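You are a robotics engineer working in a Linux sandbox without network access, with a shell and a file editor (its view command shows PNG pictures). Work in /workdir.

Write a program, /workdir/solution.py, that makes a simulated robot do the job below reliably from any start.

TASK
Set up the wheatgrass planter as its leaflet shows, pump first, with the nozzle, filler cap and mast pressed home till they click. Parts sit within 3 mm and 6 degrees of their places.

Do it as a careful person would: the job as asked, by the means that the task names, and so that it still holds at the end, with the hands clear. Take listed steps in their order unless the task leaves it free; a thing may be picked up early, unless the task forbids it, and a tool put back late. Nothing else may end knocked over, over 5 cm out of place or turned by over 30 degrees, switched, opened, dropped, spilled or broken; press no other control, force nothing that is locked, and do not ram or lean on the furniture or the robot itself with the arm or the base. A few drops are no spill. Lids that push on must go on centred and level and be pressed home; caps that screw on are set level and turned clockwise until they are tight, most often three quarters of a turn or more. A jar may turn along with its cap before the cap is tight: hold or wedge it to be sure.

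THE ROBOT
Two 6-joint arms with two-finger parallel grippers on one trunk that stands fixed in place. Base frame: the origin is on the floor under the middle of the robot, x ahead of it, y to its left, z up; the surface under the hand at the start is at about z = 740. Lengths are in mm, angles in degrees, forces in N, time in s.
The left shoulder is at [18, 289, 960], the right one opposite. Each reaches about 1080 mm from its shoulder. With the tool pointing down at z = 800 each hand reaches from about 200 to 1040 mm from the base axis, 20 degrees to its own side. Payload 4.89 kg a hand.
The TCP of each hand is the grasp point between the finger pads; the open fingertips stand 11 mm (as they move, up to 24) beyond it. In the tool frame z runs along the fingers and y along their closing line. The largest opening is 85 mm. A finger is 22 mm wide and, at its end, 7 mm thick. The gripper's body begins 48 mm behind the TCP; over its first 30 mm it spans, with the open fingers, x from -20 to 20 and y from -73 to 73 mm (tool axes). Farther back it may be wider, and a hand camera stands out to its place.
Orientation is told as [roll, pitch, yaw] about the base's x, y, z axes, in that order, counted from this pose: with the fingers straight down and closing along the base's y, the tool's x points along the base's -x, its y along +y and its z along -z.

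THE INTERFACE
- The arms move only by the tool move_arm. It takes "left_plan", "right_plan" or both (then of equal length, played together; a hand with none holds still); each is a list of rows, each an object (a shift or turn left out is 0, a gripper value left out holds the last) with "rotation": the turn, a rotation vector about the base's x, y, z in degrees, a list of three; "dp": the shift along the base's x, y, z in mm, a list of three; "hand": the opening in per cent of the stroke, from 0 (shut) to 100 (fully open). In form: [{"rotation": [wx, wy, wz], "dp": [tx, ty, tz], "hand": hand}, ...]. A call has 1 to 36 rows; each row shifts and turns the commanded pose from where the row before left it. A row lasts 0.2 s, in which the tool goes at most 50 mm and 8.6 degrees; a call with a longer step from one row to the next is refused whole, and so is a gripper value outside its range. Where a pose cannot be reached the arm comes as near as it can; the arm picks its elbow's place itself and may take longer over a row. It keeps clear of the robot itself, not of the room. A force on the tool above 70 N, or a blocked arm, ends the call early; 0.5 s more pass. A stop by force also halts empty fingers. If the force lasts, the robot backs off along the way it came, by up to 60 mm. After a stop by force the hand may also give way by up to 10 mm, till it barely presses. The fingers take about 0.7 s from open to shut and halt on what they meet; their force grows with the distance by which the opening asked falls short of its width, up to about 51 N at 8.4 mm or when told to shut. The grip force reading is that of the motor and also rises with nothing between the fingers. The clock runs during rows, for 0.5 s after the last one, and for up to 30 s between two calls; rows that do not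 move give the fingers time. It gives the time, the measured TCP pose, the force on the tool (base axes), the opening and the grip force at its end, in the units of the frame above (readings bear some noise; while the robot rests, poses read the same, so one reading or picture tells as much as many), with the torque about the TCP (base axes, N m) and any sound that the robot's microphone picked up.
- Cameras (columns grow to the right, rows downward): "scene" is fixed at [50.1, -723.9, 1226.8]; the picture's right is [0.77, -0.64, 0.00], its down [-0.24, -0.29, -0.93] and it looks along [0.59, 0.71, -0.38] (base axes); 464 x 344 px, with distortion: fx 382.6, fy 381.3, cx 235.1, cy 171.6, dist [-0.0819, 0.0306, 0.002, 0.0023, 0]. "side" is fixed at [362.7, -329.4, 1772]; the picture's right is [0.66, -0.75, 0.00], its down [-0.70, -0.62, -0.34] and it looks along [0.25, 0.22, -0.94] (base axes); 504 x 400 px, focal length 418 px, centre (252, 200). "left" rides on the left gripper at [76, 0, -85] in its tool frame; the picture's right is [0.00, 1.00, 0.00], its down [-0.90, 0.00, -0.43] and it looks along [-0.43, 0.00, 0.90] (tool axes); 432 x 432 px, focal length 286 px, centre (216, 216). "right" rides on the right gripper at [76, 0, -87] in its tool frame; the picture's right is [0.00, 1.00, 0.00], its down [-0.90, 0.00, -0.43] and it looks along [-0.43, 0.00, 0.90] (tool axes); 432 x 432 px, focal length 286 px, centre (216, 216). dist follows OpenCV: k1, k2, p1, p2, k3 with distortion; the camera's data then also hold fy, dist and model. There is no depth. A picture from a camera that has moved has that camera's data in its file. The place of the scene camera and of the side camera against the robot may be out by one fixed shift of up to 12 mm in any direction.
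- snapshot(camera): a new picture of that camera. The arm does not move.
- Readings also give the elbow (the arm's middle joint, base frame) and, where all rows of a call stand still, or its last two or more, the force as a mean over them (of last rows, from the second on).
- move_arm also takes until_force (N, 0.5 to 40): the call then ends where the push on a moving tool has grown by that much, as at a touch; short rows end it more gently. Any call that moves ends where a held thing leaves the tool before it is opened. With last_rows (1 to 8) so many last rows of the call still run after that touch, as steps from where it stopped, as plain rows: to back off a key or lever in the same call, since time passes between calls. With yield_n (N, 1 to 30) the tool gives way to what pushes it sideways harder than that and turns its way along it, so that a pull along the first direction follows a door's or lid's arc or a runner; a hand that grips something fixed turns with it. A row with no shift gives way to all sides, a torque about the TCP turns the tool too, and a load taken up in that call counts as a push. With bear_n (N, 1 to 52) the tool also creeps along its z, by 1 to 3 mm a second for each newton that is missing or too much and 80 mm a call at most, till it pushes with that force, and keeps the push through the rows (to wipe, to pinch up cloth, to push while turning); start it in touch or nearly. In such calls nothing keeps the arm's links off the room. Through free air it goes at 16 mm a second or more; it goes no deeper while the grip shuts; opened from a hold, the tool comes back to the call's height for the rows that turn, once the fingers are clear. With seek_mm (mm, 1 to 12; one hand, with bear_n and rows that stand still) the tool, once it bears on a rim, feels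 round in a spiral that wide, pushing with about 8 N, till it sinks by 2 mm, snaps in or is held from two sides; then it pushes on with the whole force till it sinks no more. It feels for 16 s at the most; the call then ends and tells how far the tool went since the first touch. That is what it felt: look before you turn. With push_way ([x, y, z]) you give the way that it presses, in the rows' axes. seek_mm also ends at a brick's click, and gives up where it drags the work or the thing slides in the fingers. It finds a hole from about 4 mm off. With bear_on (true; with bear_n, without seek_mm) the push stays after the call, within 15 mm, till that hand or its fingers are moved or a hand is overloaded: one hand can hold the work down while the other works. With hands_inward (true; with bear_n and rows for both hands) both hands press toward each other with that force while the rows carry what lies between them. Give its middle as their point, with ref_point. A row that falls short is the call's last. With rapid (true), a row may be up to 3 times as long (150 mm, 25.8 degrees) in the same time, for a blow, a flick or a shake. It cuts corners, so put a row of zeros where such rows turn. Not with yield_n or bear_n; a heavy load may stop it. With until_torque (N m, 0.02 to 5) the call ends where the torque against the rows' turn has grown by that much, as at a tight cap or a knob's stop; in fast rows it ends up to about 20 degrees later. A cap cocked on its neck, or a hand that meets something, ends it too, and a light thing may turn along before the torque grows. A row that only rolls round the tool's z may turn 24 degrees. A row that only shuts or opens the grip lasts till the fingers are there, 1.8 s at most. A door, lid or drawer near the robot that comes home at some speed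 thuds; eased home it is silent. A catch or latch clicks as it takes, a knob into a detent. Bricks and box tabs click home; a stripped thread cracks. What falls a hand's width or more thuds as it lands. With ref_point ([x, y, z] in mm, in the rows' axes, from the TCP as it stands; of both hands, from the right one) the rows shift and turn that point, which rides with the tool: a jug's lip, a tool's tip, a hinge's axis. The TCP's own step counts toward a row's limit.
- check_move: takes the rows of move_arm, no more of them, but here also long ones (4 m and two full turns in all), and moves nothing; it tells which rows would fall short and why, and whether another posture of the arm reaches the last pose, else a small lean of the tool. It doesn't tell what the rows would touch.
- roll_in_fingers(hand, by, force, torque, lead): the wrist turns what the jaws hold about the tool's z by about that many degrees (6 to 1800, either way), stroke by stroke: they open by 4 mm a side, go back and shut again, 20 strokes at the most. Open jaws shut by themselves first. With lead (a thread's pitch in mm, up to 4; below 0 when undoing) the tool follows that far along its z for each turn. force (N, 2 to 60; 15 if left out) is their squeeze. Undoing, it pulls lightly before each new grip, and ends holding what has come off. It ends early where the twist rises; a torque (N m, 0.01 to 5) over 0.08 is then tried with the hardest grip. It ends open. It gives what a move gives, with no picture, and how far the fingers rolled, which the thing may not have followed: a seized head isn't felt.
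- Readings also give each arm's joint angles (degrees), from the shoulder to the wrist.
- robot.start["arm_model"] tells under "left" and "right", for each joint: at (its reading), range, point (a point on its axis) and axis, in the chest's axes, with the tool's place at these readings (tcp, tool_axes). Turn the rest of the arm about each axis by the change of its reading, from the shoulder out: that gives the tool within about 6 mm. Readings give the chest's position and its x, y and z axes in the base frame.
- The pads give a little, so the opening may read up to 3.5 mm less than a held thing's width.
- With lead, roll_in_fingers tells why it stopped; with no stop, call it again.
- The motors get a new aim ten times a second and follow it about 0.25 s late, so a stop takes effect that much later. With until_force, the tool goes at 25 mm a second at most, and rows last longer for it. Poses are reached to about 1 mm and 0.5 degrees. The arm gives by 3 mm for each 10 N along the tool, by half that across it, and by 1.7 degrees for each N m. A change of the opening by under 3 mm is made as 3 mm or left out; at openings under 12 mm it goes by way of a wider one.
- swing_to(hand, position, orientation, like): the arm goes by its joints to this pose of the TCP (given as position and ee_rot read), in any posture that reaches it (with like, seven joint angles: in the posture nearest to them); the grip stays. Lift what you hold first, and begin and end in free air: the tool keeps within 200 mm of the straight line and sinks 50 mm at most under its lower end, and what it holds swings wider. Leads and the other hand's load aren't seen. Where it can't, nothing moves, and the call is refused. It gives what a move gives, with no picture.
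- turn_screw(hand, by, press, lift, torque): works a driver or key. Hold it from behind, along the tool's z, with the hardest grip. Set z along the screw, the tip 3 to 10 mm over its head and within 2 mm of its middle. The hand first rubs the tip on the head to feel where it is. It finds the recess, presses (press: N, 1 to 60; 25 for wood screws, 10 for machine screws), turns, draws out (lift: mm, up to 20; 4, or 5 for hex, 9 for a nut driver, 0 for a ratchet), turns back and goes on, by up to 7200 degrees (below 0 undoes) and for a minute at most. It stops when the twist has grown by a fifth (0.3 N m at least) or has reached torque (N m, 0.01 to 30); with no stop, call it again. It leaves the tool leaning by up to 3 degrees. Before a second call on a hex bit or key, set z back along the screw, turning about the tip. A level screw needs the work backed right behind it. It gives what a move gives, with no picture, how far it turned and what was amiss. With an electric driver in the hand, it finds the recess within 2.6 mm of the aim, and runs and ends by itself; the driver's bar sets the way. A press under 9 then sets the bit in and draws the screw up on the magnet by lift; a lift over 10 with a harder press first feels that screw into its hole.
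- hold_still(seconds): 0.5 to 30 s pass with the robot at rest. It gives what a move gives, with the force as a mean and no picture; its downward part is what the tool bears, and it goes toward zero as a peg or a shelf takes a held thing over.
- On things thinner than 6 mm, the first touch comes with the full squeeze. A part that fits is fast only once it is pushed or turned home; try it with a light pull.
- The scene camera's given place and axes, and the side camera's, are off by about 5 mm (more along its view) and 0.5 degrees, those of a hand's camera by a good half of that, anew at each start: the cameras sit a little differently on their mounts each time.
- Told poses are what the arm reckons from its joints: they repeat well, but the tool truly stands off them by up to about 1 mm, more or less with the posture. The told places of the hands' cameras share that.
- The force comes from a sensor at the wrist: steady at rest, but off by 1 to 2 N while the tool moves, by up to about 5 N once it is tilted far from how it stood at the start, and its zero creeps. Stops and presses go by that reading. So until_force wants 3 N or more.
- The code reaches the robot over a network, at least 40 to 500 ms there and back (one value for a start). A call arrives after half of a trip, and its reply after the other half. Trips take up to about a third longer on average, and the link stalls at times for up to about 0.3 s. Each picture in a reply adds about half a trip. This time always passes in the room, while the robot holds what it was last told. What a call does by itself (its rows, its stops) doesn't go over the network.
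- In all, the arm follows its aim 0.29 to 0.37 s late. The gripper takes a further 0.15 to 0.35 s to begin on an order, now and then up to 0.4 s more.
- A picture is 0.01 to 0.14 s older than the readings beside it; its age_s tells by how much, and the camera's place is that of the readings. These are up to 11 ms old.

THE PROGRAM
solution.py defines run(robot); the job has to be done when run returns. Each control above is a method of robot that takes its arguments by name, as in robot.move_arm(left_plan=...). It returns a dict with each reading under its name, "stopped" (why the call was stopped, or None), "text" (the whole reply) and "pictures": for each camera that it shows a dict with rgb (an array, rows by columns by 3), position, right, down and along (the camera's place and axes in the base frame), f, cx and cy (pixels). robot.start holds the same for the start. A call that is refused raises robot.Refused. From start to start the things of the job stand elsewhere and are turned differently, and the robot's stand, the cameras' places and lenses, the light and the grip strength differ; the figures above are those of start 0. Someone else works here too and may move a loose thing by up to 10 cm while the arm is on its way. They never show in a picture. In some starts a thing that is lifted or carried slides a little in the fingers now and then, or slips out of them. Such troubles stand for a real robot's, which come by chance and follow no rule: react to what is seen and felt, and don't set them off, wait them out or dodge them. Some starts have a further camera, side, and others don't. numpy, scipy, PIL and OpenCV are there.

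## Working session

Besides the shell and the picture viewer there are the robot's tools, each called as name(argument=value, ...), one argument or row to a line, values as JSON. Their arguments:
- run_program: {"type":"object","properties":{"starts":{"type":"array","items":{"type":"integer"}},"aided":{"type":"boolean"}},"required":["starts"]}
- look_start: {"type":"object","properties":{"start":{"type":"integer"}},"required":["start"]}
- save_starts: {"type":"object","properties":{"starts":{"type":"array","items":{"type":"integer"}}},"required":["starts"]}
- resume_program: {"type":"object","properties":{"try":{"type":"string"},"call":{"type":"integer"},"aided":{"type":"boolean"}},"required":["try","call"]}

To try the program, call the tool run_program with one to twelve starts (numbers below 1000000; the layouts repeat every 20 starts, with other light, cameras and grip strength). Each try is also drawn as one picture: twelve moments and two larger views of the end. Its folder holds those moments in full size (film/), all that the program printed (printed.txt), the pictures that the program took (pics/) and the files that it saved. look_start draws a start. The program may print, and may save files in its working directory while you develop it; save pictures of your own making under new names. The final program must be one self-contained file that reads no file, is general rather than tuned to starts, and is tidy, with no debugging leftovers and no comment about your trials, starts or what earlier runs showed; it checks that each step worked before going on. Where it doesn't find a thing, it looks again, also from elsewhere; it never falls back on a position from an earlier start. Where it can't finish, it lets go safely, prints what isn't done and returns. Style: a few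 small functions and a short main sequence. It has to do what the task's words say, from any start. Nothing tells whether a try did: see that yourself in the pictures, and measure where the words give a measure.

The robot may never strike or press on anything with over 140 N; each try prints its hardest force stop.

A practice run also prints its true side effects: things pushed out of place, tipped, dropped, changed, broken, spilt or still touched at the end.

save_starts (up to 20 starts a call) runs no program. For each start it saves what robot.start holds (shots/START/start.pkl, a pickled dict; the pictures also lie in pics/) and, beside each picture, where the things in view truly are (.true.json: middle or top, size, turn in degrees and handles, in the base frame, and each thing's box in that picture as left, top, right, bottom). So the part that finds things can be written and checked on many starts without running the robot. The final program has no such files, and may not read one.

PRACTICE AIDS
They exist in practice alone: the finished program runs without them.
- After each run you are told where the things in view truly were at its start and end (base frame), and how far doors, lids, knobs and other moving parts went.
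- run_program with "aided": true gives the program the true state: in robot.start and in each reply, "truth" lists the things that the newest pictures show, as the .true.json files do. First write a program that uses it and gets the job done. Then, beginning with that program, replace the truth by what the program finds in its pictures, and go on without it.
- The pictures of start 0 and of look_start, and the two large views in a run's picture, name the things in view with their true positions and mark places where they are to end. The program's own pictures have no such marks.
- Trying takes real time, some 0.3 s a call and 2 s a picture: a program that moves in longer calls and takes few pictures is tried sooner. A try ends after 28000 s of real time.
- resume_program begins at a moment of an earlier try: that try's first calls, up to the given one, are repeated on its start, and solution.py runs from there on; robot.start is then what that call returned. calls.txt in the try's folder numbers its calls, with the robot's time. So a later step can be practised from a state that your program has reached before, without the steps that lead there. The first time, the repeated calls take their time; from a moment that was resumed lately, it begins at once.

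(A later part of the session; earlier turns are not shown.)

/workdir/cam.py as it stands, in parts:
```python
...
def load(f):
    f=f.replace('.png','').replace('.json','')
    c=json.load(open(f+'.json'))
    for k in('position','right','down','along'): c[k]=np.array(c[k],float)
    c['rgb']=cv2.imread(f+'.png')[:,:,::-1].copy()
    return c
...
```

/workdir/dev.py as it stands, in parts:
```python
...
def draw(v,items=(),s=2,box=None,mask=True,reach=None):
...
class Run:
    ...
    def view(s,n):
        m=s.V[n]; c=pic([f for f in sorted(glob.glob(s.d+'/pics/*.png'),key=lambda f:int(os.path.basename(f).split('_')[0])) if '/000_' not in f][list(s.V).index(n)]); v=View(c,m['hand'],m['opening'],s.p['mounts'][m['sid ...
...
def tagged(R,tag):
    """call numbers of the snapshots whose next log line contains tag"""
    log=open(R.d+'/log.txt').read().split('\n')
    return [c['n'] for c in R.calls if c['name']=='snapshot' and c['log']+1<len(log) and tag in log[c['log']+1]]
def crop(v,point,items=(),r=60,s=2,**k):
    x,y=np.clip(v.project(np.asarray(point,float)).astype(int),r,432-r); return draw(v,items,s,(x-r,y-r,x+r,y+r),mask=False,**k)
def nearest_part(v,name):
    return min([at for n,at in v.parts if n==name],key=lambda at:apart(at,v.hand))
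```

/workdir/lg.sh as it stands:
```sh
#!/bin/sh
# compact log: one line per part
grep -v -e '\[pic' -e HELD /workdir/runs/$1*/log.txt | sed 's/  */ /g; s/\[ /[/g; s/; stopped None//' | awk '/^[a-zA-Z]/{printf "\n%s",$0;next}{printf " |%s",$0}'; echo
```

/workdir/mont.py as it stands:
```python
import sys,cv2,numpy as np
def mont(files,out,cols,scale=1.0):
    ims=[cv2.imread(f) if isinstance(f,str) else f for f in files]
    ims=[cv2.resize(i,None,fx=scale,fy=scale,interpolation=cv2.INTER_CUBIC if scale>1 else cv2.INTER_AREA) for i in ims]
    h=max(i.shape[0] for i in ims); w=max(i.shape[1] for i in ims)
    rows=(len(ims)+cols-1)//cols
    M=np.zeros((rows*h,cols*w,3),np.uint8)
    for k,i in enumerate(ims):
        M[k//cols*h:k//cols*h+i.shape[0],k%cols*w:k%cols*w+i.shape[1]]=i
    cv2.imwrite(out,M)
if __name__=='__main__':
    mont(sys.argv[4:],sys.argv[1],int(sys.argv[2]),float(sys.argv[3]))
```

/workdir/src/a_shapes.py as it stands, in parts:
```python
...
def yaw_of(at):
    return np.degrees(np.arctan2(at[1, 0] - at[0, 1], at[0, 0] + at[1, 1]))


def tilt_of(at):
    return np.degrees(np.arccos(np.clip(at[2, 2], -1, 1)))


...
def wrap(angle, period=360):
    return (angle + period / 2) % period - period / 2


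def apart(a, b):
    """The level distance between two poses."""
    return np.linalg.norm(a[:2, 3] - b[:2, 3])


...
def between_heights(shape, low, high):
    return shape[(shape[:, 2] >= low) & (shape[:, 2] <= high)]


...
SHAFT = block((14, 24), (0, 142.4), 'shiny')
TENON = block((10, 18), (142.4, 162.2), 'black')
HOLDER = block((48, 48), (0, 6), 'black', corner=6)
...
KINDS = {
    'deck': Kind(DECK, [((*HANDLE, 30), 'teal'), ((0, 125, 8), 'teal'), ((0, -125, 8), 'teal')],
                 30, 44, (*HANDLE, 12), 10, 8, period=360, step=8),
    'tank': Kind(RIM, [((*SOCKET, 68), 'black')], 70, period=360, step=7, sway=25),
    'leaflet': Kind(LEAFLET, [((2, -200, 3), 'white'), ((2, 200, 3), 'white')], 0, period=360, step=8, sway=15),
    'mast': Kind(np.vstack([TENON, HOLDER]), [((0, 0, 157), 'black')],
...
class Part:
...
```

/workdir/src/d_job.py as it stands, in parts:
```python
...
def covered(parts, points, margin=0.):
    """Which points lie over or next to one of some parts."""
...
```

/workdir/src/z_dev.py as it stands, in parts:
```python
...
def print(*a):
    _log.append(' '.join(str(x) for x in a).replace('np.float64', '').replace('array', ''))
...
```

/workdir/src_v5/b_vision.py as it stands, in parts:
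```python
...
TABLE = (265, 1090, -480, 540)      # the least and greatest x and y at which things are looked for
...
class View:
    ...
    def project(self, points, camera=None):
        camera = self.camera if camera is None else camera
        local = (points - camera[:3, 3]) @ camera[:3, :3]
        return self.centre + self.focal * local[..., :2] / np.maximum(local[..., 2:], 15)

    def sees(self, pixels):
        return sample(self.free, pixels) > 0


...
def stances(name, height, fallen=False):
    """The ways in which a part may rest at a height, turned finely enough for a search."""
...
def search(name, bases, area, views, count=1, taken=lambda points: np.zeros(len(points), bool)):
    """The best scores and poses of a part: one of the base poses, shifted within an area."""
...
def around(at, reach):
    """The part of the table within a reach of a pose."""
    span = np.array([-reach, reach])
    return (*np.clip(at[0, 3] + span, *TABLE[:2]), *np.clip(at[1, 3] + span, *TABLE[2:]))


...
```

View /workdir/runs/022_start77/film.png

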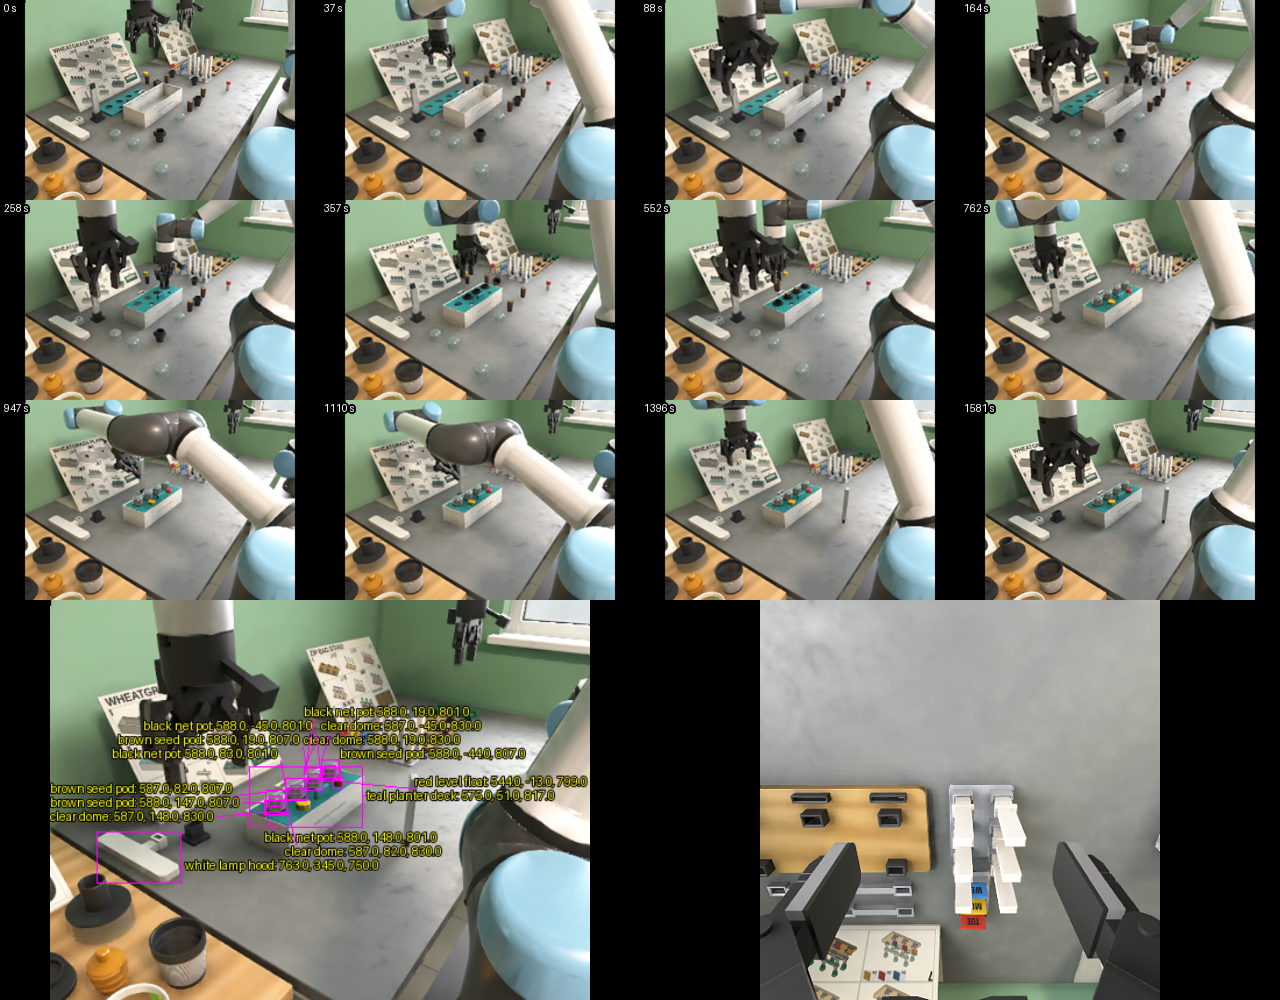

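```bash
cd /workdir && cat dev.py; sed -n '258,$p' runs/022_start77/log.txt | grep -v -E 'touch|press|held 0.00|HELD' | tr '\n' '|' | sed 's/  */ /g' | cut -c1-3500
```

```text
import glob,json,sys,time,os,numpy as np,cv2
from mont import mont
src=''.join(open(f).read() for f in sorted(glob.glob('/workdir/src/[a-y]_*.py')))
note=print
exec(compile(src,'solution','exec'))
def pic(f):
    f=f.replace('.png','').replace('.json','')
    c=json.load(open(f+'.json')); c['rgb']=cv2.imread(f+'.png')[:,:,::-1].copy(); return c
def handpose(p,r):
    m=pose(p); m[:3,:3]=Rotation.from_euler('xyz',r,degrees=True).as_matrix(); return m
def view_of(f,w=85,mount=np.zeros(6)):
    c=pic(f); h='left' if 'left' in f else 'right'
    A=np.stack([c['right'],c['down'],c['along']],1)
    B=np.stack([[0,1,0],[.9,0,.43]/np.hypot(.9,.43),[.43,0,-.9]/np.hypot(.9,.43)],1)
    H=np.eye(4); H[:3,:3]=Rotation.from_matrix(A@B.T).as_matrix(); H[:3,3]=np.array(c['position'])-H[:3,:3]@[-76,0,86]
    v=View(c,H,w,mount); v.rgb=c['rgb']; v.name=f; return v
def draw(v,items=(),s=2,box=None,mask=True,reach=None):
    im=cv2.resize(v.rgb[:,:,::-1],None,fx=s,fy=s,interpolation=cv2.INTER_CUBIC)
    if mask:
        cs,_=cv2.findContours(cv2.resize(v.free,None,fx=s,fy=s,interpolation=cv2.INTER_NEAREST),cv2.RETR_LIST,cv2.CHAIN_APPROX_SIMPLE); cv2.drawContours(im,cs,-1,(0,255,255),1)
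    for shape,at in items:
        sh=placed(shape,at)
        P=v.project(outline(sh,np.zeros((1,3)),v)[1])
        for u,w in P*s:
            if abs(u)<5000 and abs(w)<5000: cv2.circle(im,(int(u),int(w)),1,(0,0,255),-1)
        if reach:
            for u,w in edges(sh,v,reach)[1]*s: cv2.circle(im,(int(u),int(w)),1,(0,255,0),-1)
    if box is not None: im=im[max(box[1],0)*s:box[3]*s,max(box[0],0)*s:box[2]*s]
    return im
import pickle
class Run:
    def __init__(s,d):
        s.d=d=glob.glob(f'/workdir/runs/{d}*')[0]; s.calls=json.load(open(d+'/calls.json')); s.p=pickle.load(open(d+'/views.pkl','rb')); s.V={v['n']:v for v in s.p['views']}
    def view(s,n):
        m=s.V[n]; c=pic([f for f in sorted(glob.glob(s.d+'/pics/*.png'),key=lambda f:int(os.path.basename(f).split('_')[0])) if '/000_' not in f][list(s.V).index(n)]); v=View(c,m['hand'],m['opening'],s.p['mounts'][m['side']]); v.rgb=c['rgb']; v.parts=pickle.loads(m['room']); v.truth=s.calls[n-1].get('truth'); v.n=n; return v
def helds(R):
    log=open(R.d+'/log.txt').read().split('\n'); out=[]; name=None; names=[]
    for l in log:
        if l[:1].isalpha() and '(' in l: name=l.split()[0]
        names.append(name)
    for c in R.calls:
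        if c['name']=='snapshot' and c['log']+1<len(log) and 'HELD' in log[c['log']+1]:
            out.append((names[c['log']],c['n'],np.array(eval(log[c['log']+1][7:]))))
    return out
def tagged(R,tag):
    """call numbers of the snapshots whose next log line contains tag"""
    log=open(R.d+'/log.txt').read().split('\n')
    return [c['n'] for c in R.calls if c['name']=='snapshot' and c['log']+1<len(log) and tag in log[c['log']+1]]
def crop(v,point,items=(),r=60,s=2,**k):
    x,y=np.clip(v.project(np.asarray(point,float)).astype(int),r,432-r); return draw(v,items,s,(x-r,y-r,x+r,y+r),mask=False,**k)
def nearest_part(v,name):
    return min([at for n,at in v.parts if n==name],key=lambda at:apart(at,v.hand))
mast (69, 0, 27.5)| plan 0.00 lean 0| [pic 312 left]| mast close [((0.71), ([-1. , -0.5]), 0)]| [316 heard None; stopped stopped in row 6 (left hand): the held thing left the tool; the commanded pose is now the measured one]| dropped at [721. 246. 877.]| [pic 318 left]| [pic 320 left]| spot mast [((0.69), ([582., 324., 747.]), 90), ((0.41), ([642., -65., 817.]), 90)]| plan 0.39 lean 40| [pic 324 left]| mast close [((0.71), ([ 6.1, -3.8]), 90)]| plan 0.46 lean 40| [pic 328 left]| mast close [((0.73), ([-6.2, 3.5]), 90)]| plan 0.39 lean 40| [pic 332 left]| mast close [((0.7), ([-0.4, -0.3]), 90)]| [pic 338 left]| planter 0.26 [1.9 0.4] 0.2| [pic 341 left]| [pic 343 left]| planter 0.96 [1.6 0.6] -0.1| [pic 350 left]| [pic 356 left]| [pic 362 left]| [pic 368 left]| [pic 374 left]| [pic 380 left]| [pic 386 left]| [pic 392 left]| [pic 398 left]| [pic 404 left]| [pic 410 left]| [pic 416 left]| [pic 422 left]| [pic 427 left]| [pic 429 left]| planter 0.92 [-0.8 0.8] 0.1| [pic 432 left]| planter 0.25 [ 1.3 -0.6] 0.4| [pic 435 left]| [pic 437 left]| planter 0.92 [ 0. -0.1] 0.1|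 [pic 444 left]| [pic 450 left]| [pic 456 left]| [pic 462 left]| [pic 468 left]| [pic 474 left]| [pic 480 left]| [pic 486 left]| [pic 492 left]| [pic 498 left]| [pic 504 left]| [pic 510 left]| [pic 516 left]| [pic 521 left]| [pic 523 left]| planter 0.92 [0.7 0.6] 0.1| aside 0.03 [360. 22. 740.] 0 50| [pic 530 left]| [pic 532 left]| spot mast [((0.28), ([498., -59., 747.]), 90)]| [pic 535 left]| [pic 537 left]| [pic 539 left]| [pic 541 left]| [pic 543 left]| [pic 546 right]| [pic 548 right]| [pic 550 right]| [pic 552 right]| [pic 554 right]| spot mast [((0.68), ([724., 251., 740.]), 0), ((0.41), ([637., -72., 817.]), 90)]| plan 0.04 lean 0| [pic 558 left]| mast close [((0.65), ([-0. , -0.1]), 0)]| grip failed [0.3 0.1 0.1]| [pic 565 left]| [pic 567 left]| spot mast [((0.67), ([724., 251., 740.]), 0), ((0.35), ([659., -59., 822.]), 90)]| plan 0.00 lean 0| [pic 570 left]| mast close [((0.67), ([ 0.1, -0.1]), 0)]| grip failed [ 0.4 0.4 -0.6]| [pic 577 left]| [pic 579 left]| spot mast [((0.68), ([724., 251., 740.]), 0), ((0.39), ([666., -44., 822.]), 90)]| plan 0.96 lean 24| [pic 582 left]| mast close [((0.68), ([-0. , -0.1]), 0)]| plan 0.05 lean 0| [pic 585 left]| mast close [((0.65), ([0.1, 0.1]), 0)]| plan 0.96 lean 24| [pic 588 left]| mast close [((0.68), ([-0. , -0.2]), 0)]| grip failed [ 0.4 0.4 -0.9]| [pic 595 left]| [pic 597 left]| spot mast [((0.65), ([724., 251., 740.]), 0), ((0.31), ([670., -44., 822.]), 90)]| plan 0.96 lean 24| [pic 600 left]| mast close [((0.67), ([ 0.1, -0.2]), 0)]| grip failed [ 0.4 0.4 -1. ]| [pic 607 left]| [pic 609 left]| spot mast [((0.67), ([724., 251., 740.]), 0), ((0.39), ([667., -45., 822.]), 90)]| plan 2.00 lean 0| [pic 612 left]| mast close [((0.67), ([-0. , -0.1]), 0)]| grip failed [ 0.5 -0.2 -1.6]| [pic 619 left]| [pic 621 left]| spot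 mast [((0.66), ([724., 251., 740.]), 0), ((0.37), ([643., -60., 817.]), 90)]| plan 2.00 lean 0| [pic 624 left]| mast close [((0.67), ([0.1, 0. ]), 0)]| grip failed [ 0.5 0. -1.4]| [pic 631 left]| [pic 633 left]| spot mast [((0.66), ([724., 251., 740.]), 0), ((0.39), ([663., -57., 822.]), 90)]|Stopped: the mast could not be taken. Not fitted: mast, hood|
```

```bash
cd /workdir && ls runs/022_start77/pics | tail -80 | grep png | tr '\n' ' '; ls runs/022_start77/film
```

```text
541_left.png 547_left.png 554_left.png 560_left.png 566_left.png 572_left.png 577_left.png 579_left.png 587_left.png 589_left.png 592_left.png 594_left.png 596_left.png 598_left.png 600_left.png 603_right.png 605_right.png 607_right.png 609_right.png 611_right.png 616_left.png 623_left.png 625_left.png 628_left.png 636_left.png 638_left.png 641_left.png 644_left.png 647_left.png 654_left.png 656_left.png 660_left.png 667_left.png 669_left.png 672_left.png 679_left.png 681_left.png 684_left.png 692_left.png 694_left.png 00_0s.png
01_37s.png
02_88s.png
03_164s.png
04_258s.png
05_357s.png
06_552s.png
07_762s.png
08_947s.png
09_1110s.png
10_1396s.png
11_1581s.png
```

```bash
cd /workdir && export OMP_NUM_THREADS=1 OPENBLAS_NUM_THREADS=1 && python3 - <<'E'
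from dev import *
R=Run('022_start77')
ims=[draw(R.view(n),s=1,mask=False) for n in (312,318,320,324,332,338,350,530,532)]
mont(ims,'v/a.png',3,1)
E
```

```text
(no output)
```

View /workdir/v/a.png

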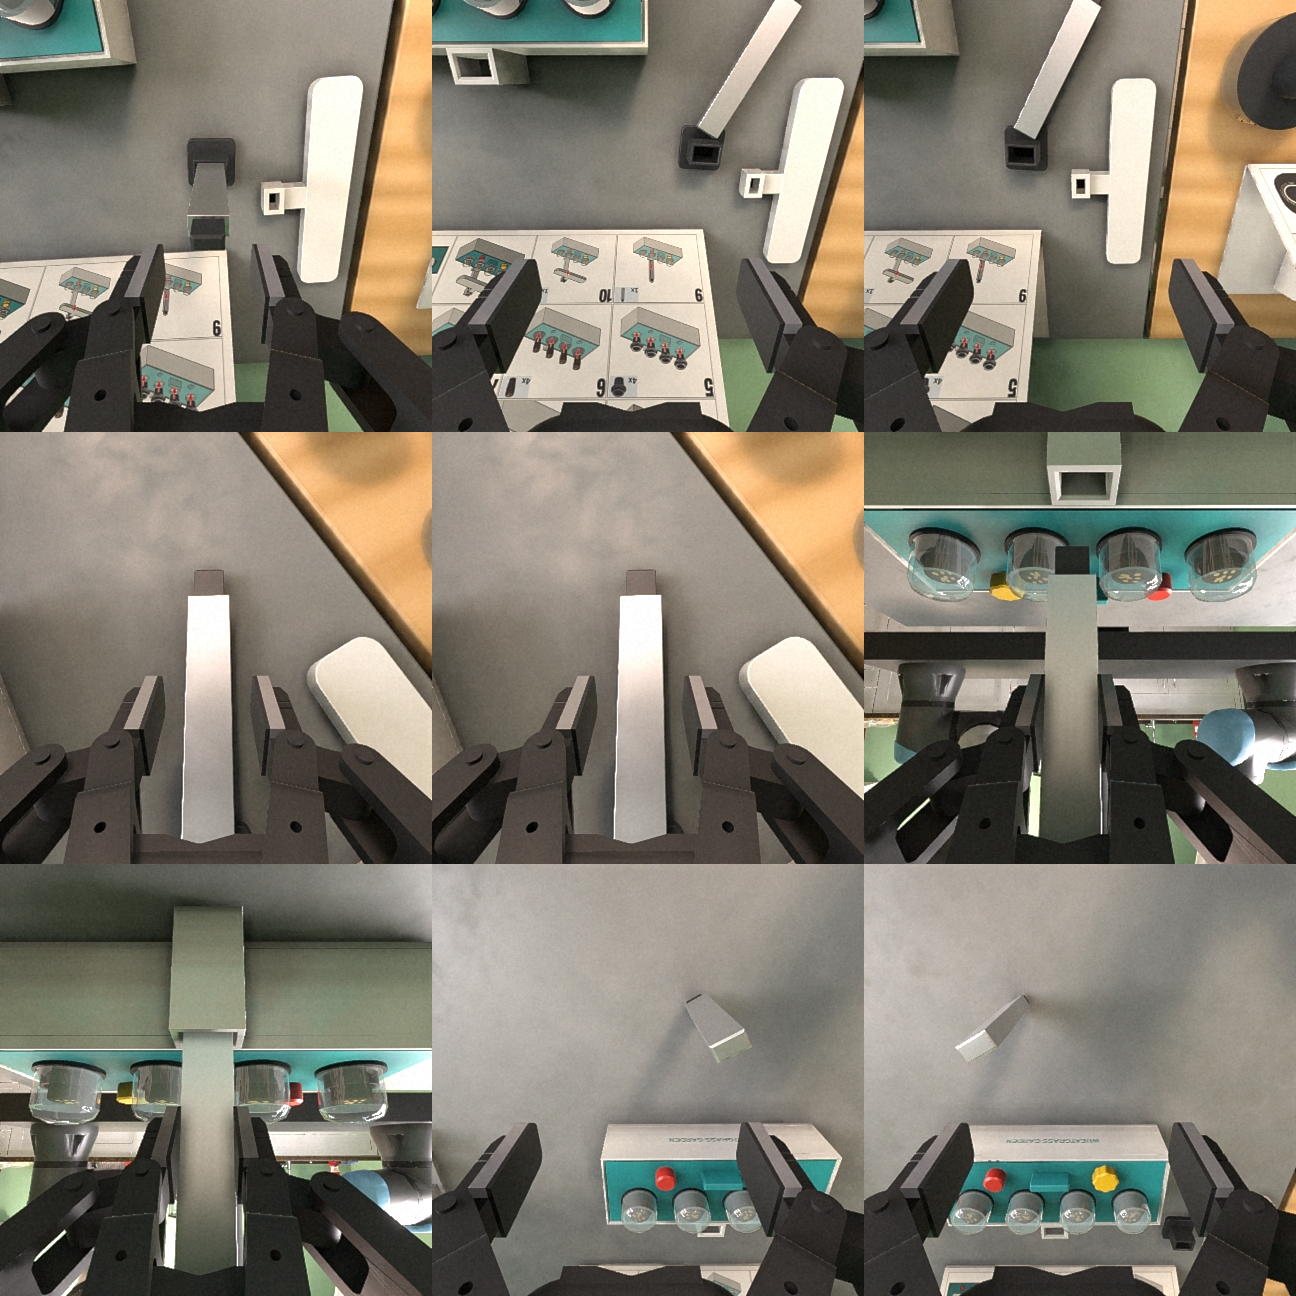

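```bash
cd /workdir && export OMP_NUM_THREADS=1 OPENBLAS_NUM_THREADS=1 && python3 - <<'E'
from dev import *
R=Run('022_start41')
ns=[n for n in R.V if n>231]
print(ns)
P=np.array([703,89,761.])
ims=[]
for n in ns:
    v=R.view(n); px=v.project(P)
    if v.sees(px[None])[0]:
        print(n,v.camera[:3,3].round(),px.round()); ims.append(crop(v,P,r=60,s=3))
mont(ims,'v/a.png',4,1)
E
```

```text
[233, 235, 238, 240, 242, 244, 246, 249, 251, 253, 255, 257, 259, 261, 263, 265, 267, 270, 272, 274, 276, 278]
233 [ 549.  177. 1063.] [142. 224.]
235 [ 549.  298. 1063.] [ 40. 223.]
238 [ 267.  180. 1113.] [165. 353.]
242 [ 468.  369. 1112.] [ 25. 258.]
246 [ 467.  179. 1112.] [155. 256.]
249 [ 266.  -81. 1112.] [313. 354.]
257 [ 465.  -80. 1112.] [333. 259.]
259 [ 325.   10. 1111.] [265. 329.]
263 [ 525. -180. 1111.] [414. 222.]
267 [ 526.    9. 1111.] [274. 222.]
270 [ 327.   89. 1112.] [215. 327.]
274 [ 527.  279. 1113.] [ 77. 220.]
276 [ 717.  279. 1102.] [21.  9.]
278 [ 527.   90. 1113.] [215. 220.]
```

View /workdir/v/a.png

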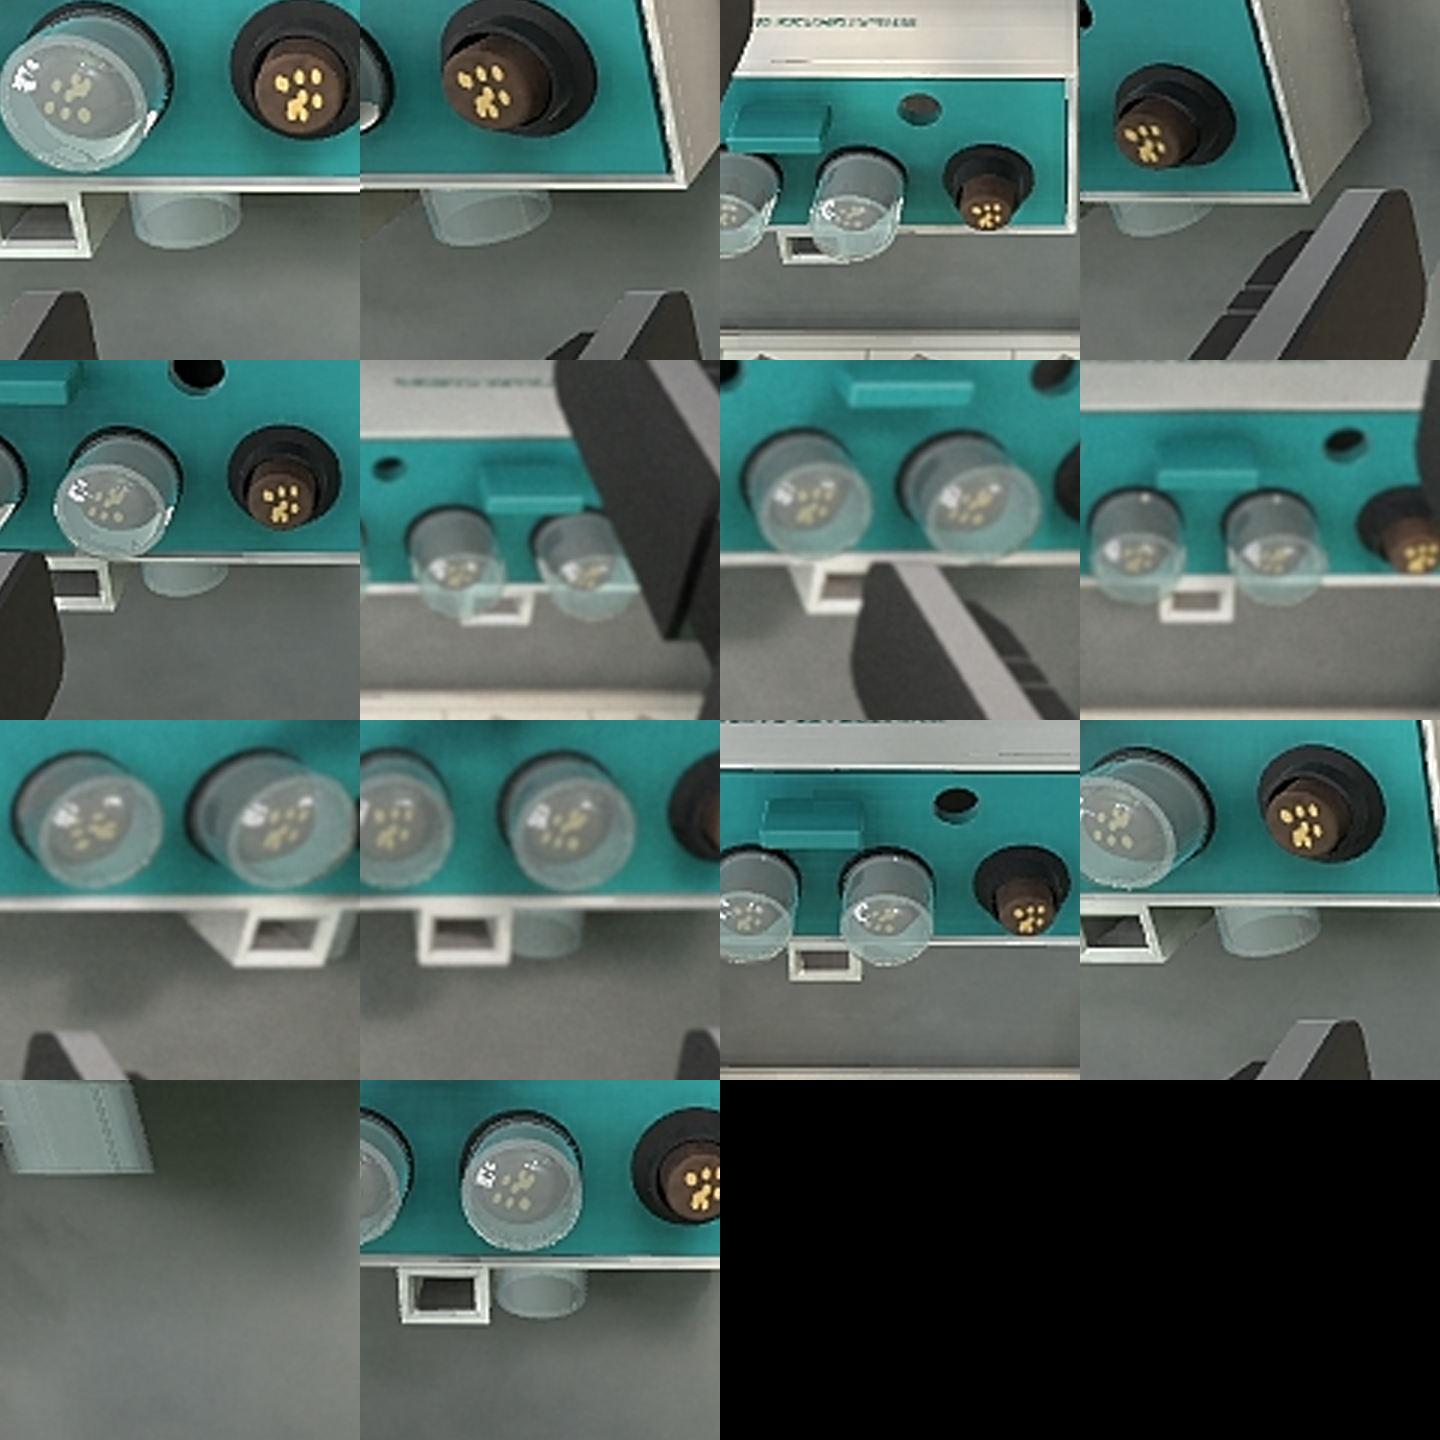

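```bash
cd /workdir && ls runs | tr '\n' ' '; echo; for r in $(ls runs | grep -E '^0(1[2-8]|2[1-9])'); do if [ -f runs/$r/log.txt ]; then ./lg.sh $r | grep 'dropped at' | sed 's/((/(/g; s/(\[/[/g; s/\])/]/g' | awk -v r=$r '{i=index($0,"dropped at"); print r, $1, substr($0,i,170)}'; fi; done; cat dl.sh; grep -h result runs/019*/log.txt runs/020*/log.txt
```

```text
002_start0 003_start0 004_start0 005_start0 006_start0 007_start0 008_start20 008_start21 008_start22 008_start23 009_start21 009_start22 010_start21 010_start22 011_start21 011_start22 012_start23 012_start24 012_start25 012_start26 012_start27 012_start28 012_start29 012_start30 012_start31 012_start32 012_start33 012_start35 014_start25 014_start30 017_start24 017_start25 017_start26 017_start27 017_start33 017_start34 018_start24 018_start25 018_start26 018_start28 018_start32 018_start34 019_start20 019_start31 019_start35 019_start36 020_start30 020_start37 020_start38 020_start39 021_start51 021_start55 021_start56 021_start57 021_start58 021_start59 022_start40 022_start41 022_start42 022_start43 022_start71 022_start77 
012_start27 pot dropped at [728. -194. 922.] | hunt pot [(0.99), [727., -191.]), (0.3), [712., -189.])] | pot close 0.91 shift [-0.6 0.6] | held 0.59 0.59 0.2 | planter 0.95 shift [-1.8 
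012_start29 hood dropped at [776. 313. 884.] | hunt hood [(0.91), [775., 311.]), (0.4), [916., 288.])] | hood close 0.84 shift [0.5 -0.2] | held 0.27 0.26 0.4 | touch True [0.6 0. 16.7] |
012_start33 pot dropped at [661. -114. 913.] | hunt pot [(0.41), [639., -152.]), (0.16), [642., -131.])] | hunt pot [(0.5), [637., -153.]), (0.25), [631., 297.])]
017_start27 pot dropped at [421. 19. 869.] | spot pot [(0.46), [481., -168., 752.], 72), (0.2), [556., 122., 853.], 180)] | plan 0.12 lean 22 | pot close [(0.64), [20.9, 30.9], 72)] | pl
018_start32 pump dropped at [360. 220. 809.] | spot pump [(0.48), [249., 84., 740.], 0)] | plan 0.00 lean 0 | pump close [(0.3), [0.6, 0.8], 0)] | spot pump [(0.43), [176., -6., 740.], 0)
021_start55 hood dropped at [360. 283. 765.] | spot hood [(0.78), [361., 359., 740.], 0)] | plan 0.05 lean 0 | hood close [(0.78), [0. , -0.3], 0)] | aside 0.00 [360. 360. 740.] 0 0 | spo
021_start57 pump dropped at [703. -175. 826.] | spot pump [(0.78), [721., -172., 740.], 0), (0.39), [604., -60., 744.], 0)] | plan 1.13 lean 8 | pump close [(0.78), [0.7, -0.3], 0)] | asi
022_start41 dome dropped at [612. 238. 898.] | spot dome [(0.33), [694., 88., 760.], 90), (0.24), [699., 103., 809.], 0)] | spot dome [(0.36), [573., -375., 760.], 90), (0.15), [698., 80.
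022_start77 pot dropped at [573. -136. 872.] | spot pot [(0.74), [660., -270., 752.], 72), (0.39), [620., 12., 822.], 72)] | plan 0.03 lean 0 | pot close [(0.88), [-0.6, -0.5], 0)] | hel
022_start77 mast dropped at [721. 246. 877.] | spot mast [(0.69), [582., 324., 747.], 90), (0.41), [642., -65., 817.], 90)] | plan 0.39 lean 40 | mast close [(0.71), [6.1, -3.8], 90)] | p
#!/bin/sh
# compact drop-test log; $2 = pattern
./lg.sh $1 | grep test | grep -E "${2:-.}" | sed 's/((/(/g; s/(\[/[/g; s/\])/]/g; s/| dropped at/| DROP/; s/\. / /g; s/\., /, /g; s/\.\]/]/g; s/0\.\([0-9]\)/.\1/g; s/[a-z]* close/cl/g; s/spot [a-z]*/spot/g' | cut -c1-${W:-1500}
result mast:22 nozzle:22 cap:63 dome:24 hood:22 pod:22 pump:18 float:FAIL pot:20
result pod:20 float:32 mast:22 dome:19 nozzle:22 pot:27 pump:19 hood:22 cap:20
result hood:35 pot:21 cap:55 pump:20 float:34 dome:20 nozzle:FAIL pod:21 mast:22
result hood:22 pump:21 mast:22 dome:18 pot:22 pod:20 nozzle:37 float:52 cap:37
result pump:20 dome:FAIL pod:20 float:20 cap:FAIL dome:FAIL pot:FAIL nozzle:FAIL pot:FAIL pod:FAIL
result float:35 pot:FAIL dome:19 dome:18 pod:40 pump:18 cap:20 nozzle:50 pot:29 pod:51
result pod:20 dome:18 float:48 pot:FAIL pod:FAIL nozzle:41 cap:20 pump:31 pot:20 dome:18
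result cap:59 pot:37 float:48 pod:20 pod:50 pump:34 dome:20 pot:22 nozzle:34 dome:20
```

```bash
cd /workdir && cat ev.py ec.py ef.py lg.sh ed.py; ls *.pkl
```

```text
from dev import *
from multiprocessing import Pool
S=pickle.load(open('set.pkl','rb'))
ORDER=('tank','mast','hood','pot','pod','dome','float','cap','nozzle','pump')
def one(s):
    D=S[s]; R=Run(D['run']); views=[R.view(n) for n in D['sweep']]
    truth=D['truth']+[(n,at) for n,at in D['room'] if n in('mast','cap','nozzle','tank')]
    room=Room(); room.table=D['table']; flat=pose(UP*room.table); room.loose=[Part(n,at) for n,at in truth if n=='deck']
    out='%3d '%s; t0=time.time()
    for name in ORDER:
        T=[at for n,at in truth if n==name]; kind=KINDS[name]
        if len(sys.argv)>1 and name not in sys.argv[1:]:
            room.loose+=[Part(name,at) for at in T]; continue
        hits=search(name,[b for b in stances(name,room.table) if name!='tank' or abs(yaw_of(b))<25],TABLE,views,len(T)+1,lambda p:covered(room.loose,p,4))
        def err(at): return min((apart(at,t)+(abs(wrap(yaw_of(at)-yaw_of(t),kind.period))/3 if kind.period else 0)) for t in T)
        tv=[v for v,at in hits if err(at)<6]; fv=[v for v,at in hits if err(at)>=6]
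        lo=min(tv) if len(tv)==len(T) else 0; hi=max(fv+[0])
        out+='%s %.2f/%.2f%s '%(name,lo,hi,'!!' if lo<hi+.1 else '  ')
        room.loose+=[Part(name,at) for at in T]
    return out+'%.0fs'%(time.time()-t0)
if __name__=='__main__':
    with Pool(2) as p:
        for l in p.imap(one,list(S)): print(l)
from dev import *
import collections
from multiprocessing import Pool
RUNS=sys.argv[1:] or ('014_start25','012_start23','012_start29','011_start21','011_start22','012_start27','012_start33','012_start24','012_start26','012_start28','012_start32')
def one(r):
    R=Run(r); out=[]
    for name in KINDS:
        for n in tagged(R,name+' close'):
            v=R.view(n); at=nearest_part(v,name); tb=R.p['table']
            h=search(name,stances(name,tb),around(at,14),[v]); f=search(name,stances(name,tb,True),around(at,14),[v])
            out.append((name,r[4:].replace('start','')+':%d'%n,h[0][0] if h else 0,apart(h[0][1],at) if h else 0,tilt_of(f[0][1]) if f else -1,f[0][0] if f else 0))
    return out
if __name__=='__main__':
    with Pool(2) as p: res=sum(p.map(one,RUNS),[])
    for name in KINDS:
        L=sorted([x for x in res if x[0]==name],key=lambda x:x[2])
        if L: print(name,len(L),'low:',' '.join('%s %.2f(%.0f)'%x[1:4] for x in L[:5]),'| fallen:',' '.join('%s %.2f %d %.2f'%(x[1],x[2],x[4],x[5]) for x in L if x[4]>1))
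"""fallen parts: best search result in the look_around pair after each drop, against truth"""
from dev import *
from mkset import NAMES
from multiprocessing import Pool
NAMES={**NAMES,'blue spray nozzle':'nozzle','yellow filler cap':'cap'}
def cases():
    out=[]
    for d in sorted(glob.glob('runs/019*')+glob.glob('runs/020*')+glob.glob('runs/018_start32')+glob.glob('runs/017_start27')+glob.glob('runs/02[1-9]_*')):
        r=os.path.basename(d); R=Run(r); log=open(d+'/log.txt').read().split('\n'); ns=list(R.V); name=None
        for i,l in enumerate(log):
            if l[:1].isalpha() and '(' in l: name=l.split()[0]
            if 'dropped at' in l or (' aside' in l and r>'020'):
                pics=[int(x.split()[1]) for x in log[i:i+6] if '[pic' in x][:2]
                if len(pics)<2: continue
                at=np.array([float(x) for x in l[l.index('[')+1:l.index(']')].split()])
                T=[t for n in pics for t in R.calls[n-1].get('truth') or [] if NAMES.get(t['name'])==name]
                known=[p for n,p in R.view(pics[0]).parts if n==name]
                T=[t for t in T if all(np.hypot(*(p[:2,3]-t['centre'][:2]))>8 for p in known)]
                out.append((r,name,pics,at,T[-1] if T else None))
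    return out
def one(c):
    r,name,pics,at,t=c; R=Run(r); views=[R.view(n) for n in pics]; room=Room(); room.table=R.p['table']
    parts=[Part(n,p) for n,p in views[0].parts]; t0=time.time()
    hits=search(name,stances(name,room.table,True),around(pose(at),160),views,3,lambda p:covered(parts,p,-4))
    def err(h): 
        P=Part(name,h); return np.linalg.norm(apply(h,UP*P.kind.height/2)[:2]-t['centre'][:2]) if t else -1
    return '%s %-6s true %s | '%(r[:3]+r[9:],name,t and t['tilt'])+' '.join('%.2f@%d(%.0f)'%(v,tilt_of(h),err(h)) for v,h in hits)+' %.0fs'%(time.time()-t0)
if __name__=='__main__':
    C=sorted([c for c in cases() if (len(sys.argv)<2 or c[1] in sys.argv[1:]) and c[1] not in ('hood','mast')],key=lambda c:c[1])
    with Pool(2) as p:
        for l in p.imap(one,C): print(l)
#!/bin/sh
# compact log: one line per part
grep -v -e '\[pic' -e HELD /workdir/runs/$1*/log.txt | sed 's/  */ /g; s/\[ /[/g; s/; stopped None//' | awk '/^[a-zA-Z]/{printf "\n%s",$0;next}{printf " |%s",$0}'; echo
A,B,C,D='src/a_shapes.py','src/b_vision.py','src/c_arm.py','src/d_job.py'
def sub(f,a,b):
    s=open(f).read(); assert s.count(a)==1,(f,s.count(a),a); open(f,'w').write(s.replace(a,b))
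cand.pkl
set.pkl
```

```bash
cd /workdir && export OMP_NUM_THREADS=1 OPENBLAS_NUM_THREADS=1 && cat > em.py <<'E'
from dev import *
from multiprocessing import Pool
S=pickle.load(open('set.pkl','rb'))
UPPER=between_heights(SHAFT,40,143)
VAR={'cur':np.vstack([TENON,HOLDER]),'shaft':np.vstack([TENON,UPPER]),'all':np.vstack([TENON,UPPER,HOLDER]),'tenon':TENON}
def survey(s):
    D=S[s]; R=Run(D['run']); views=[R.view(n) for n in D['sweep']]
    T=[at for n,at in D['room'] if n=='mast'][0]; out='%3d '%s
    others=[Part(n,at) for n,at in D['room'] if n in('tank','deck')]
    for k,sh in VAR.items():
        KINDS['mast'].shape=sh
        hits=search('mast',stances('mast',D['table']),TABLE,views,2,lambda p:covered(others,p,4))
        tv=[(v,apart(at,T),wrap(yaw_of(at)-yaw_of(T),180)) for v,at in hits if apart(at,T)<6]; fv=[v for v,at in hits if apart(at,T)>=6]
        out+='%s %.2f(%.1f,%.0f)/%.2f  '%(k,*(tv[0] if tv else (0,0,0)),max(fv+[0]))
    return out
def close(r):
    R=Run(r); out=[]
    for n in tagged(R,'mast close')[:(1 if r!='022_start77' else 6)]:
        v=R.view(n); T=nearest_part(v,'mast'); o='%s:%d '%(r,n)
        if tilt_of(T)>30: continue
        for k,sh in VAR.items():
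            KINDS['mast'].shape=sh
            h=search('mast',stances('mast',R.p['table']),around(T,14),[v])
            o+='%s %.2f(%.1f,%.0f)  '%((k,h[0][0],apart(h[0][1],T),wrap(yaw_of(h[0][1])-yaw_of(T),180)) if h else (k,0,0,0))
        out.append(o)
    return '\n'.join(out)
if __name__=='__main__':
    with Pool(2) as p:
        for l in p.imap(survey,list(S)): print(l)
        for l in p.imap(close,[os.path.basename(d) for d in sorted(glob.glob('runs/02[1-9]*')+glob.glob('runs/018*')+glob.glob('runs/019*'))]):
            if l: print(l)
E
time python3 em.py
```

```text
 21 cur 0.67(0.1,0)/0.00  shaft 0.00(0.0,0)/0.44  all 0.68(0.0,-0)/0.23  tenon 0.00(0.0,0)/0.51  
 22 cur 0.71(0.2,-0)/0.27  shaft 0.00(0.0,0)/0.44  all 0.67(0.1,-0)/0.19  tenon 0.59(0.2,-7)/0.55  
 23 cur 0.75(0.1,0)/0.29  shaft 0.00(0.0,0)/0.54  all 0.72(0.4,1)/0.00  tenon 0.81(1.3,0)/0.44  
 24 cur 0.73(0.1,-0)/0.28  shaft 0.00(0.0,0)/0.53  all 0.73(0.2,-0)/0.31  tenon 0.00(0.0,0)/0.63  
 25 cur 0.53(0.7,1)/0.33  shaft 0.00(0.0,0)/0.53  all 0.62(0.4,0)/0.29  tenon 0.84(1.1,-0)/0.46  
 26 cur 0.75(0.1,0)/0.36  shaft 0.77(0.9,2)/0.60  all 0.74(0.2,-0)/0.45  tenon 0.83(0.9,2)/0.41  
 27 cur 0.60(0.1,0)/0.20  shaft 0.75(0.7,0)/0.44  all 0.63(0.3,-0)/0.24  tenon 0.78(0.6,4)/0.60  
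 28 cur 0.72(0.1,-0)/0.16  shaft 0.73(0.1,1)/0.43  all 0.73(0.1,0)/0.00  tenon 0.72(0.1,2)/0.46  
 29 cur 0.80(0.0,0)/0.31  shaft 0.77(0.8,0)/0.41  all 0.76(0.4,-1)/0.00  tenon 0.73(2.0,-5)/0.55  
 32 cur 0.63(0.2,-0)/0.32  shaft 0.74(0.6,0)/0.58  all 0.64(0.1,0)/0.21  tenon 0.00(0.0,0)/0.46  
 33 cur 0.65(0.4,-1)/0.15  shaft 0.81(0.7,-2)/0.45  all 0.69(0.2,-1)/0.20  tenon 0.90(0.6,-0)/0.40  
018_start25:288 cur 0.68(0.2,-0)  shaft 0.51(0.9,14)  all 0.66(0.3,-0)  tenon 0.77(0.5,-1)  
018_start26:303 cur 0.71(2.2,1)  shaft 0.72(2.7,-1)  all 0.67(2.5,1)  tenon 0.76(2.8,0)  
018_start28:291 cur 0.78(1.0,0)  shaft 0.82(1.5,-0)  all 0.78(1.3,-0)  tenon 0.80(1.6,-0)  
018_start34:525 cur 0.71(0.3,-1)  shaft 0.82(1.0,-0)  all 0.72(0.8,1)  tenon 0.70(1.0,-0)  
019_start20:47 cur 0.76(1.5,0)  shaft 0.80(2.8,-2)  all 0.71(2.5,-1)  tenon 0.82(2.7,1)  
019_start31:99 cur 0.62(1.5,-1)  shaft 0.78(1.8,0)  all 0.71(1.5,-0)  tenon 0.59(2.0,0)  
019_start35:299 cur 0.75(1.1,-0)  shaft 0.75(1.5,-1)  all 0.76(1.2,-0)  tenon 0.74(1.6,1)  
019_start36:90 cur 0.71(1.4,1)  shaft 0.70(1.8,-0)  all 0.72(1.6,0)  tenon 0.63(1.9,1)  
021_start55:303 cur 0.75(0.4,-0)  shaft 0.78(0.9,-1)  all 0.77(0.7,-1)  tenon 0.73(1.1,0)  
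021_start56:290 cur 0.76(1.0,0)  shaft 0.76(1.6,-1)  all 0.74(1.3,-0)  tenon 0.81(1.4,-0)  
021_start57:328 cur 0.67(0.2,0)  shaft 0.76(1.1,-2)  all 0.76(0.4,-0)  tenon 0.75(0.6,-2)  
021_start58:282 cur 0.51(1.5,-0)  shaft 0.82(1.8,-1)  all 0.70(1.6,-4)  tenon 0.76(1.8,-0)  
021_start59:325 cur 0.75(1.1,1)  shaft 0.74(2.0,-1)  all 0.69(1.6,-0)  tenon 0.82(1.9,0)  
022_start40:278 cur 0.64(0.8,1)  shaft 0.74(1.8,-3)  all 0.68(1.0,1)  tenon 0.84(2.0,1)  
022_start42:481 cur 0.74(0.4,0)  shaft 0.70(1.1,-3)  all 0.69(0.9,1)  tenon 0.74(1.3,5)  
022_start43:281 cur 0.72(1.2,-0)  shaft 0.77(1.7,-1)  all 0.72(1.3,-0)  tenon 0.75(1.7,-1)  
022_start71:302 cur 0.68(1.6,0)  shaft 0.72(2.1,-1)  all 0.69(1.9,-0)  tenon 0.75(2.1,-0)  
022_start77:312 cur 0.71(1.1,0)  shaft 0.66(1.5,-1)  all 0.70(1.3,0)  tenon 0.60(1.5,1)  
022_start77:558 cur 0.64(0.3,0)  shaft 0.37(10.4,-89)  all 0.61(0.5,89)  tenon 0.33(10.7,-89)  
022_start77:570 cur 0.69(0.6,-1)  shaft 0.23(5.0,89)  all 0.34(3.6,90)  tenon 0.10(15.4,-77)  
real	4m8.787s
user	7m25.847s
sys	0m10.524s
```

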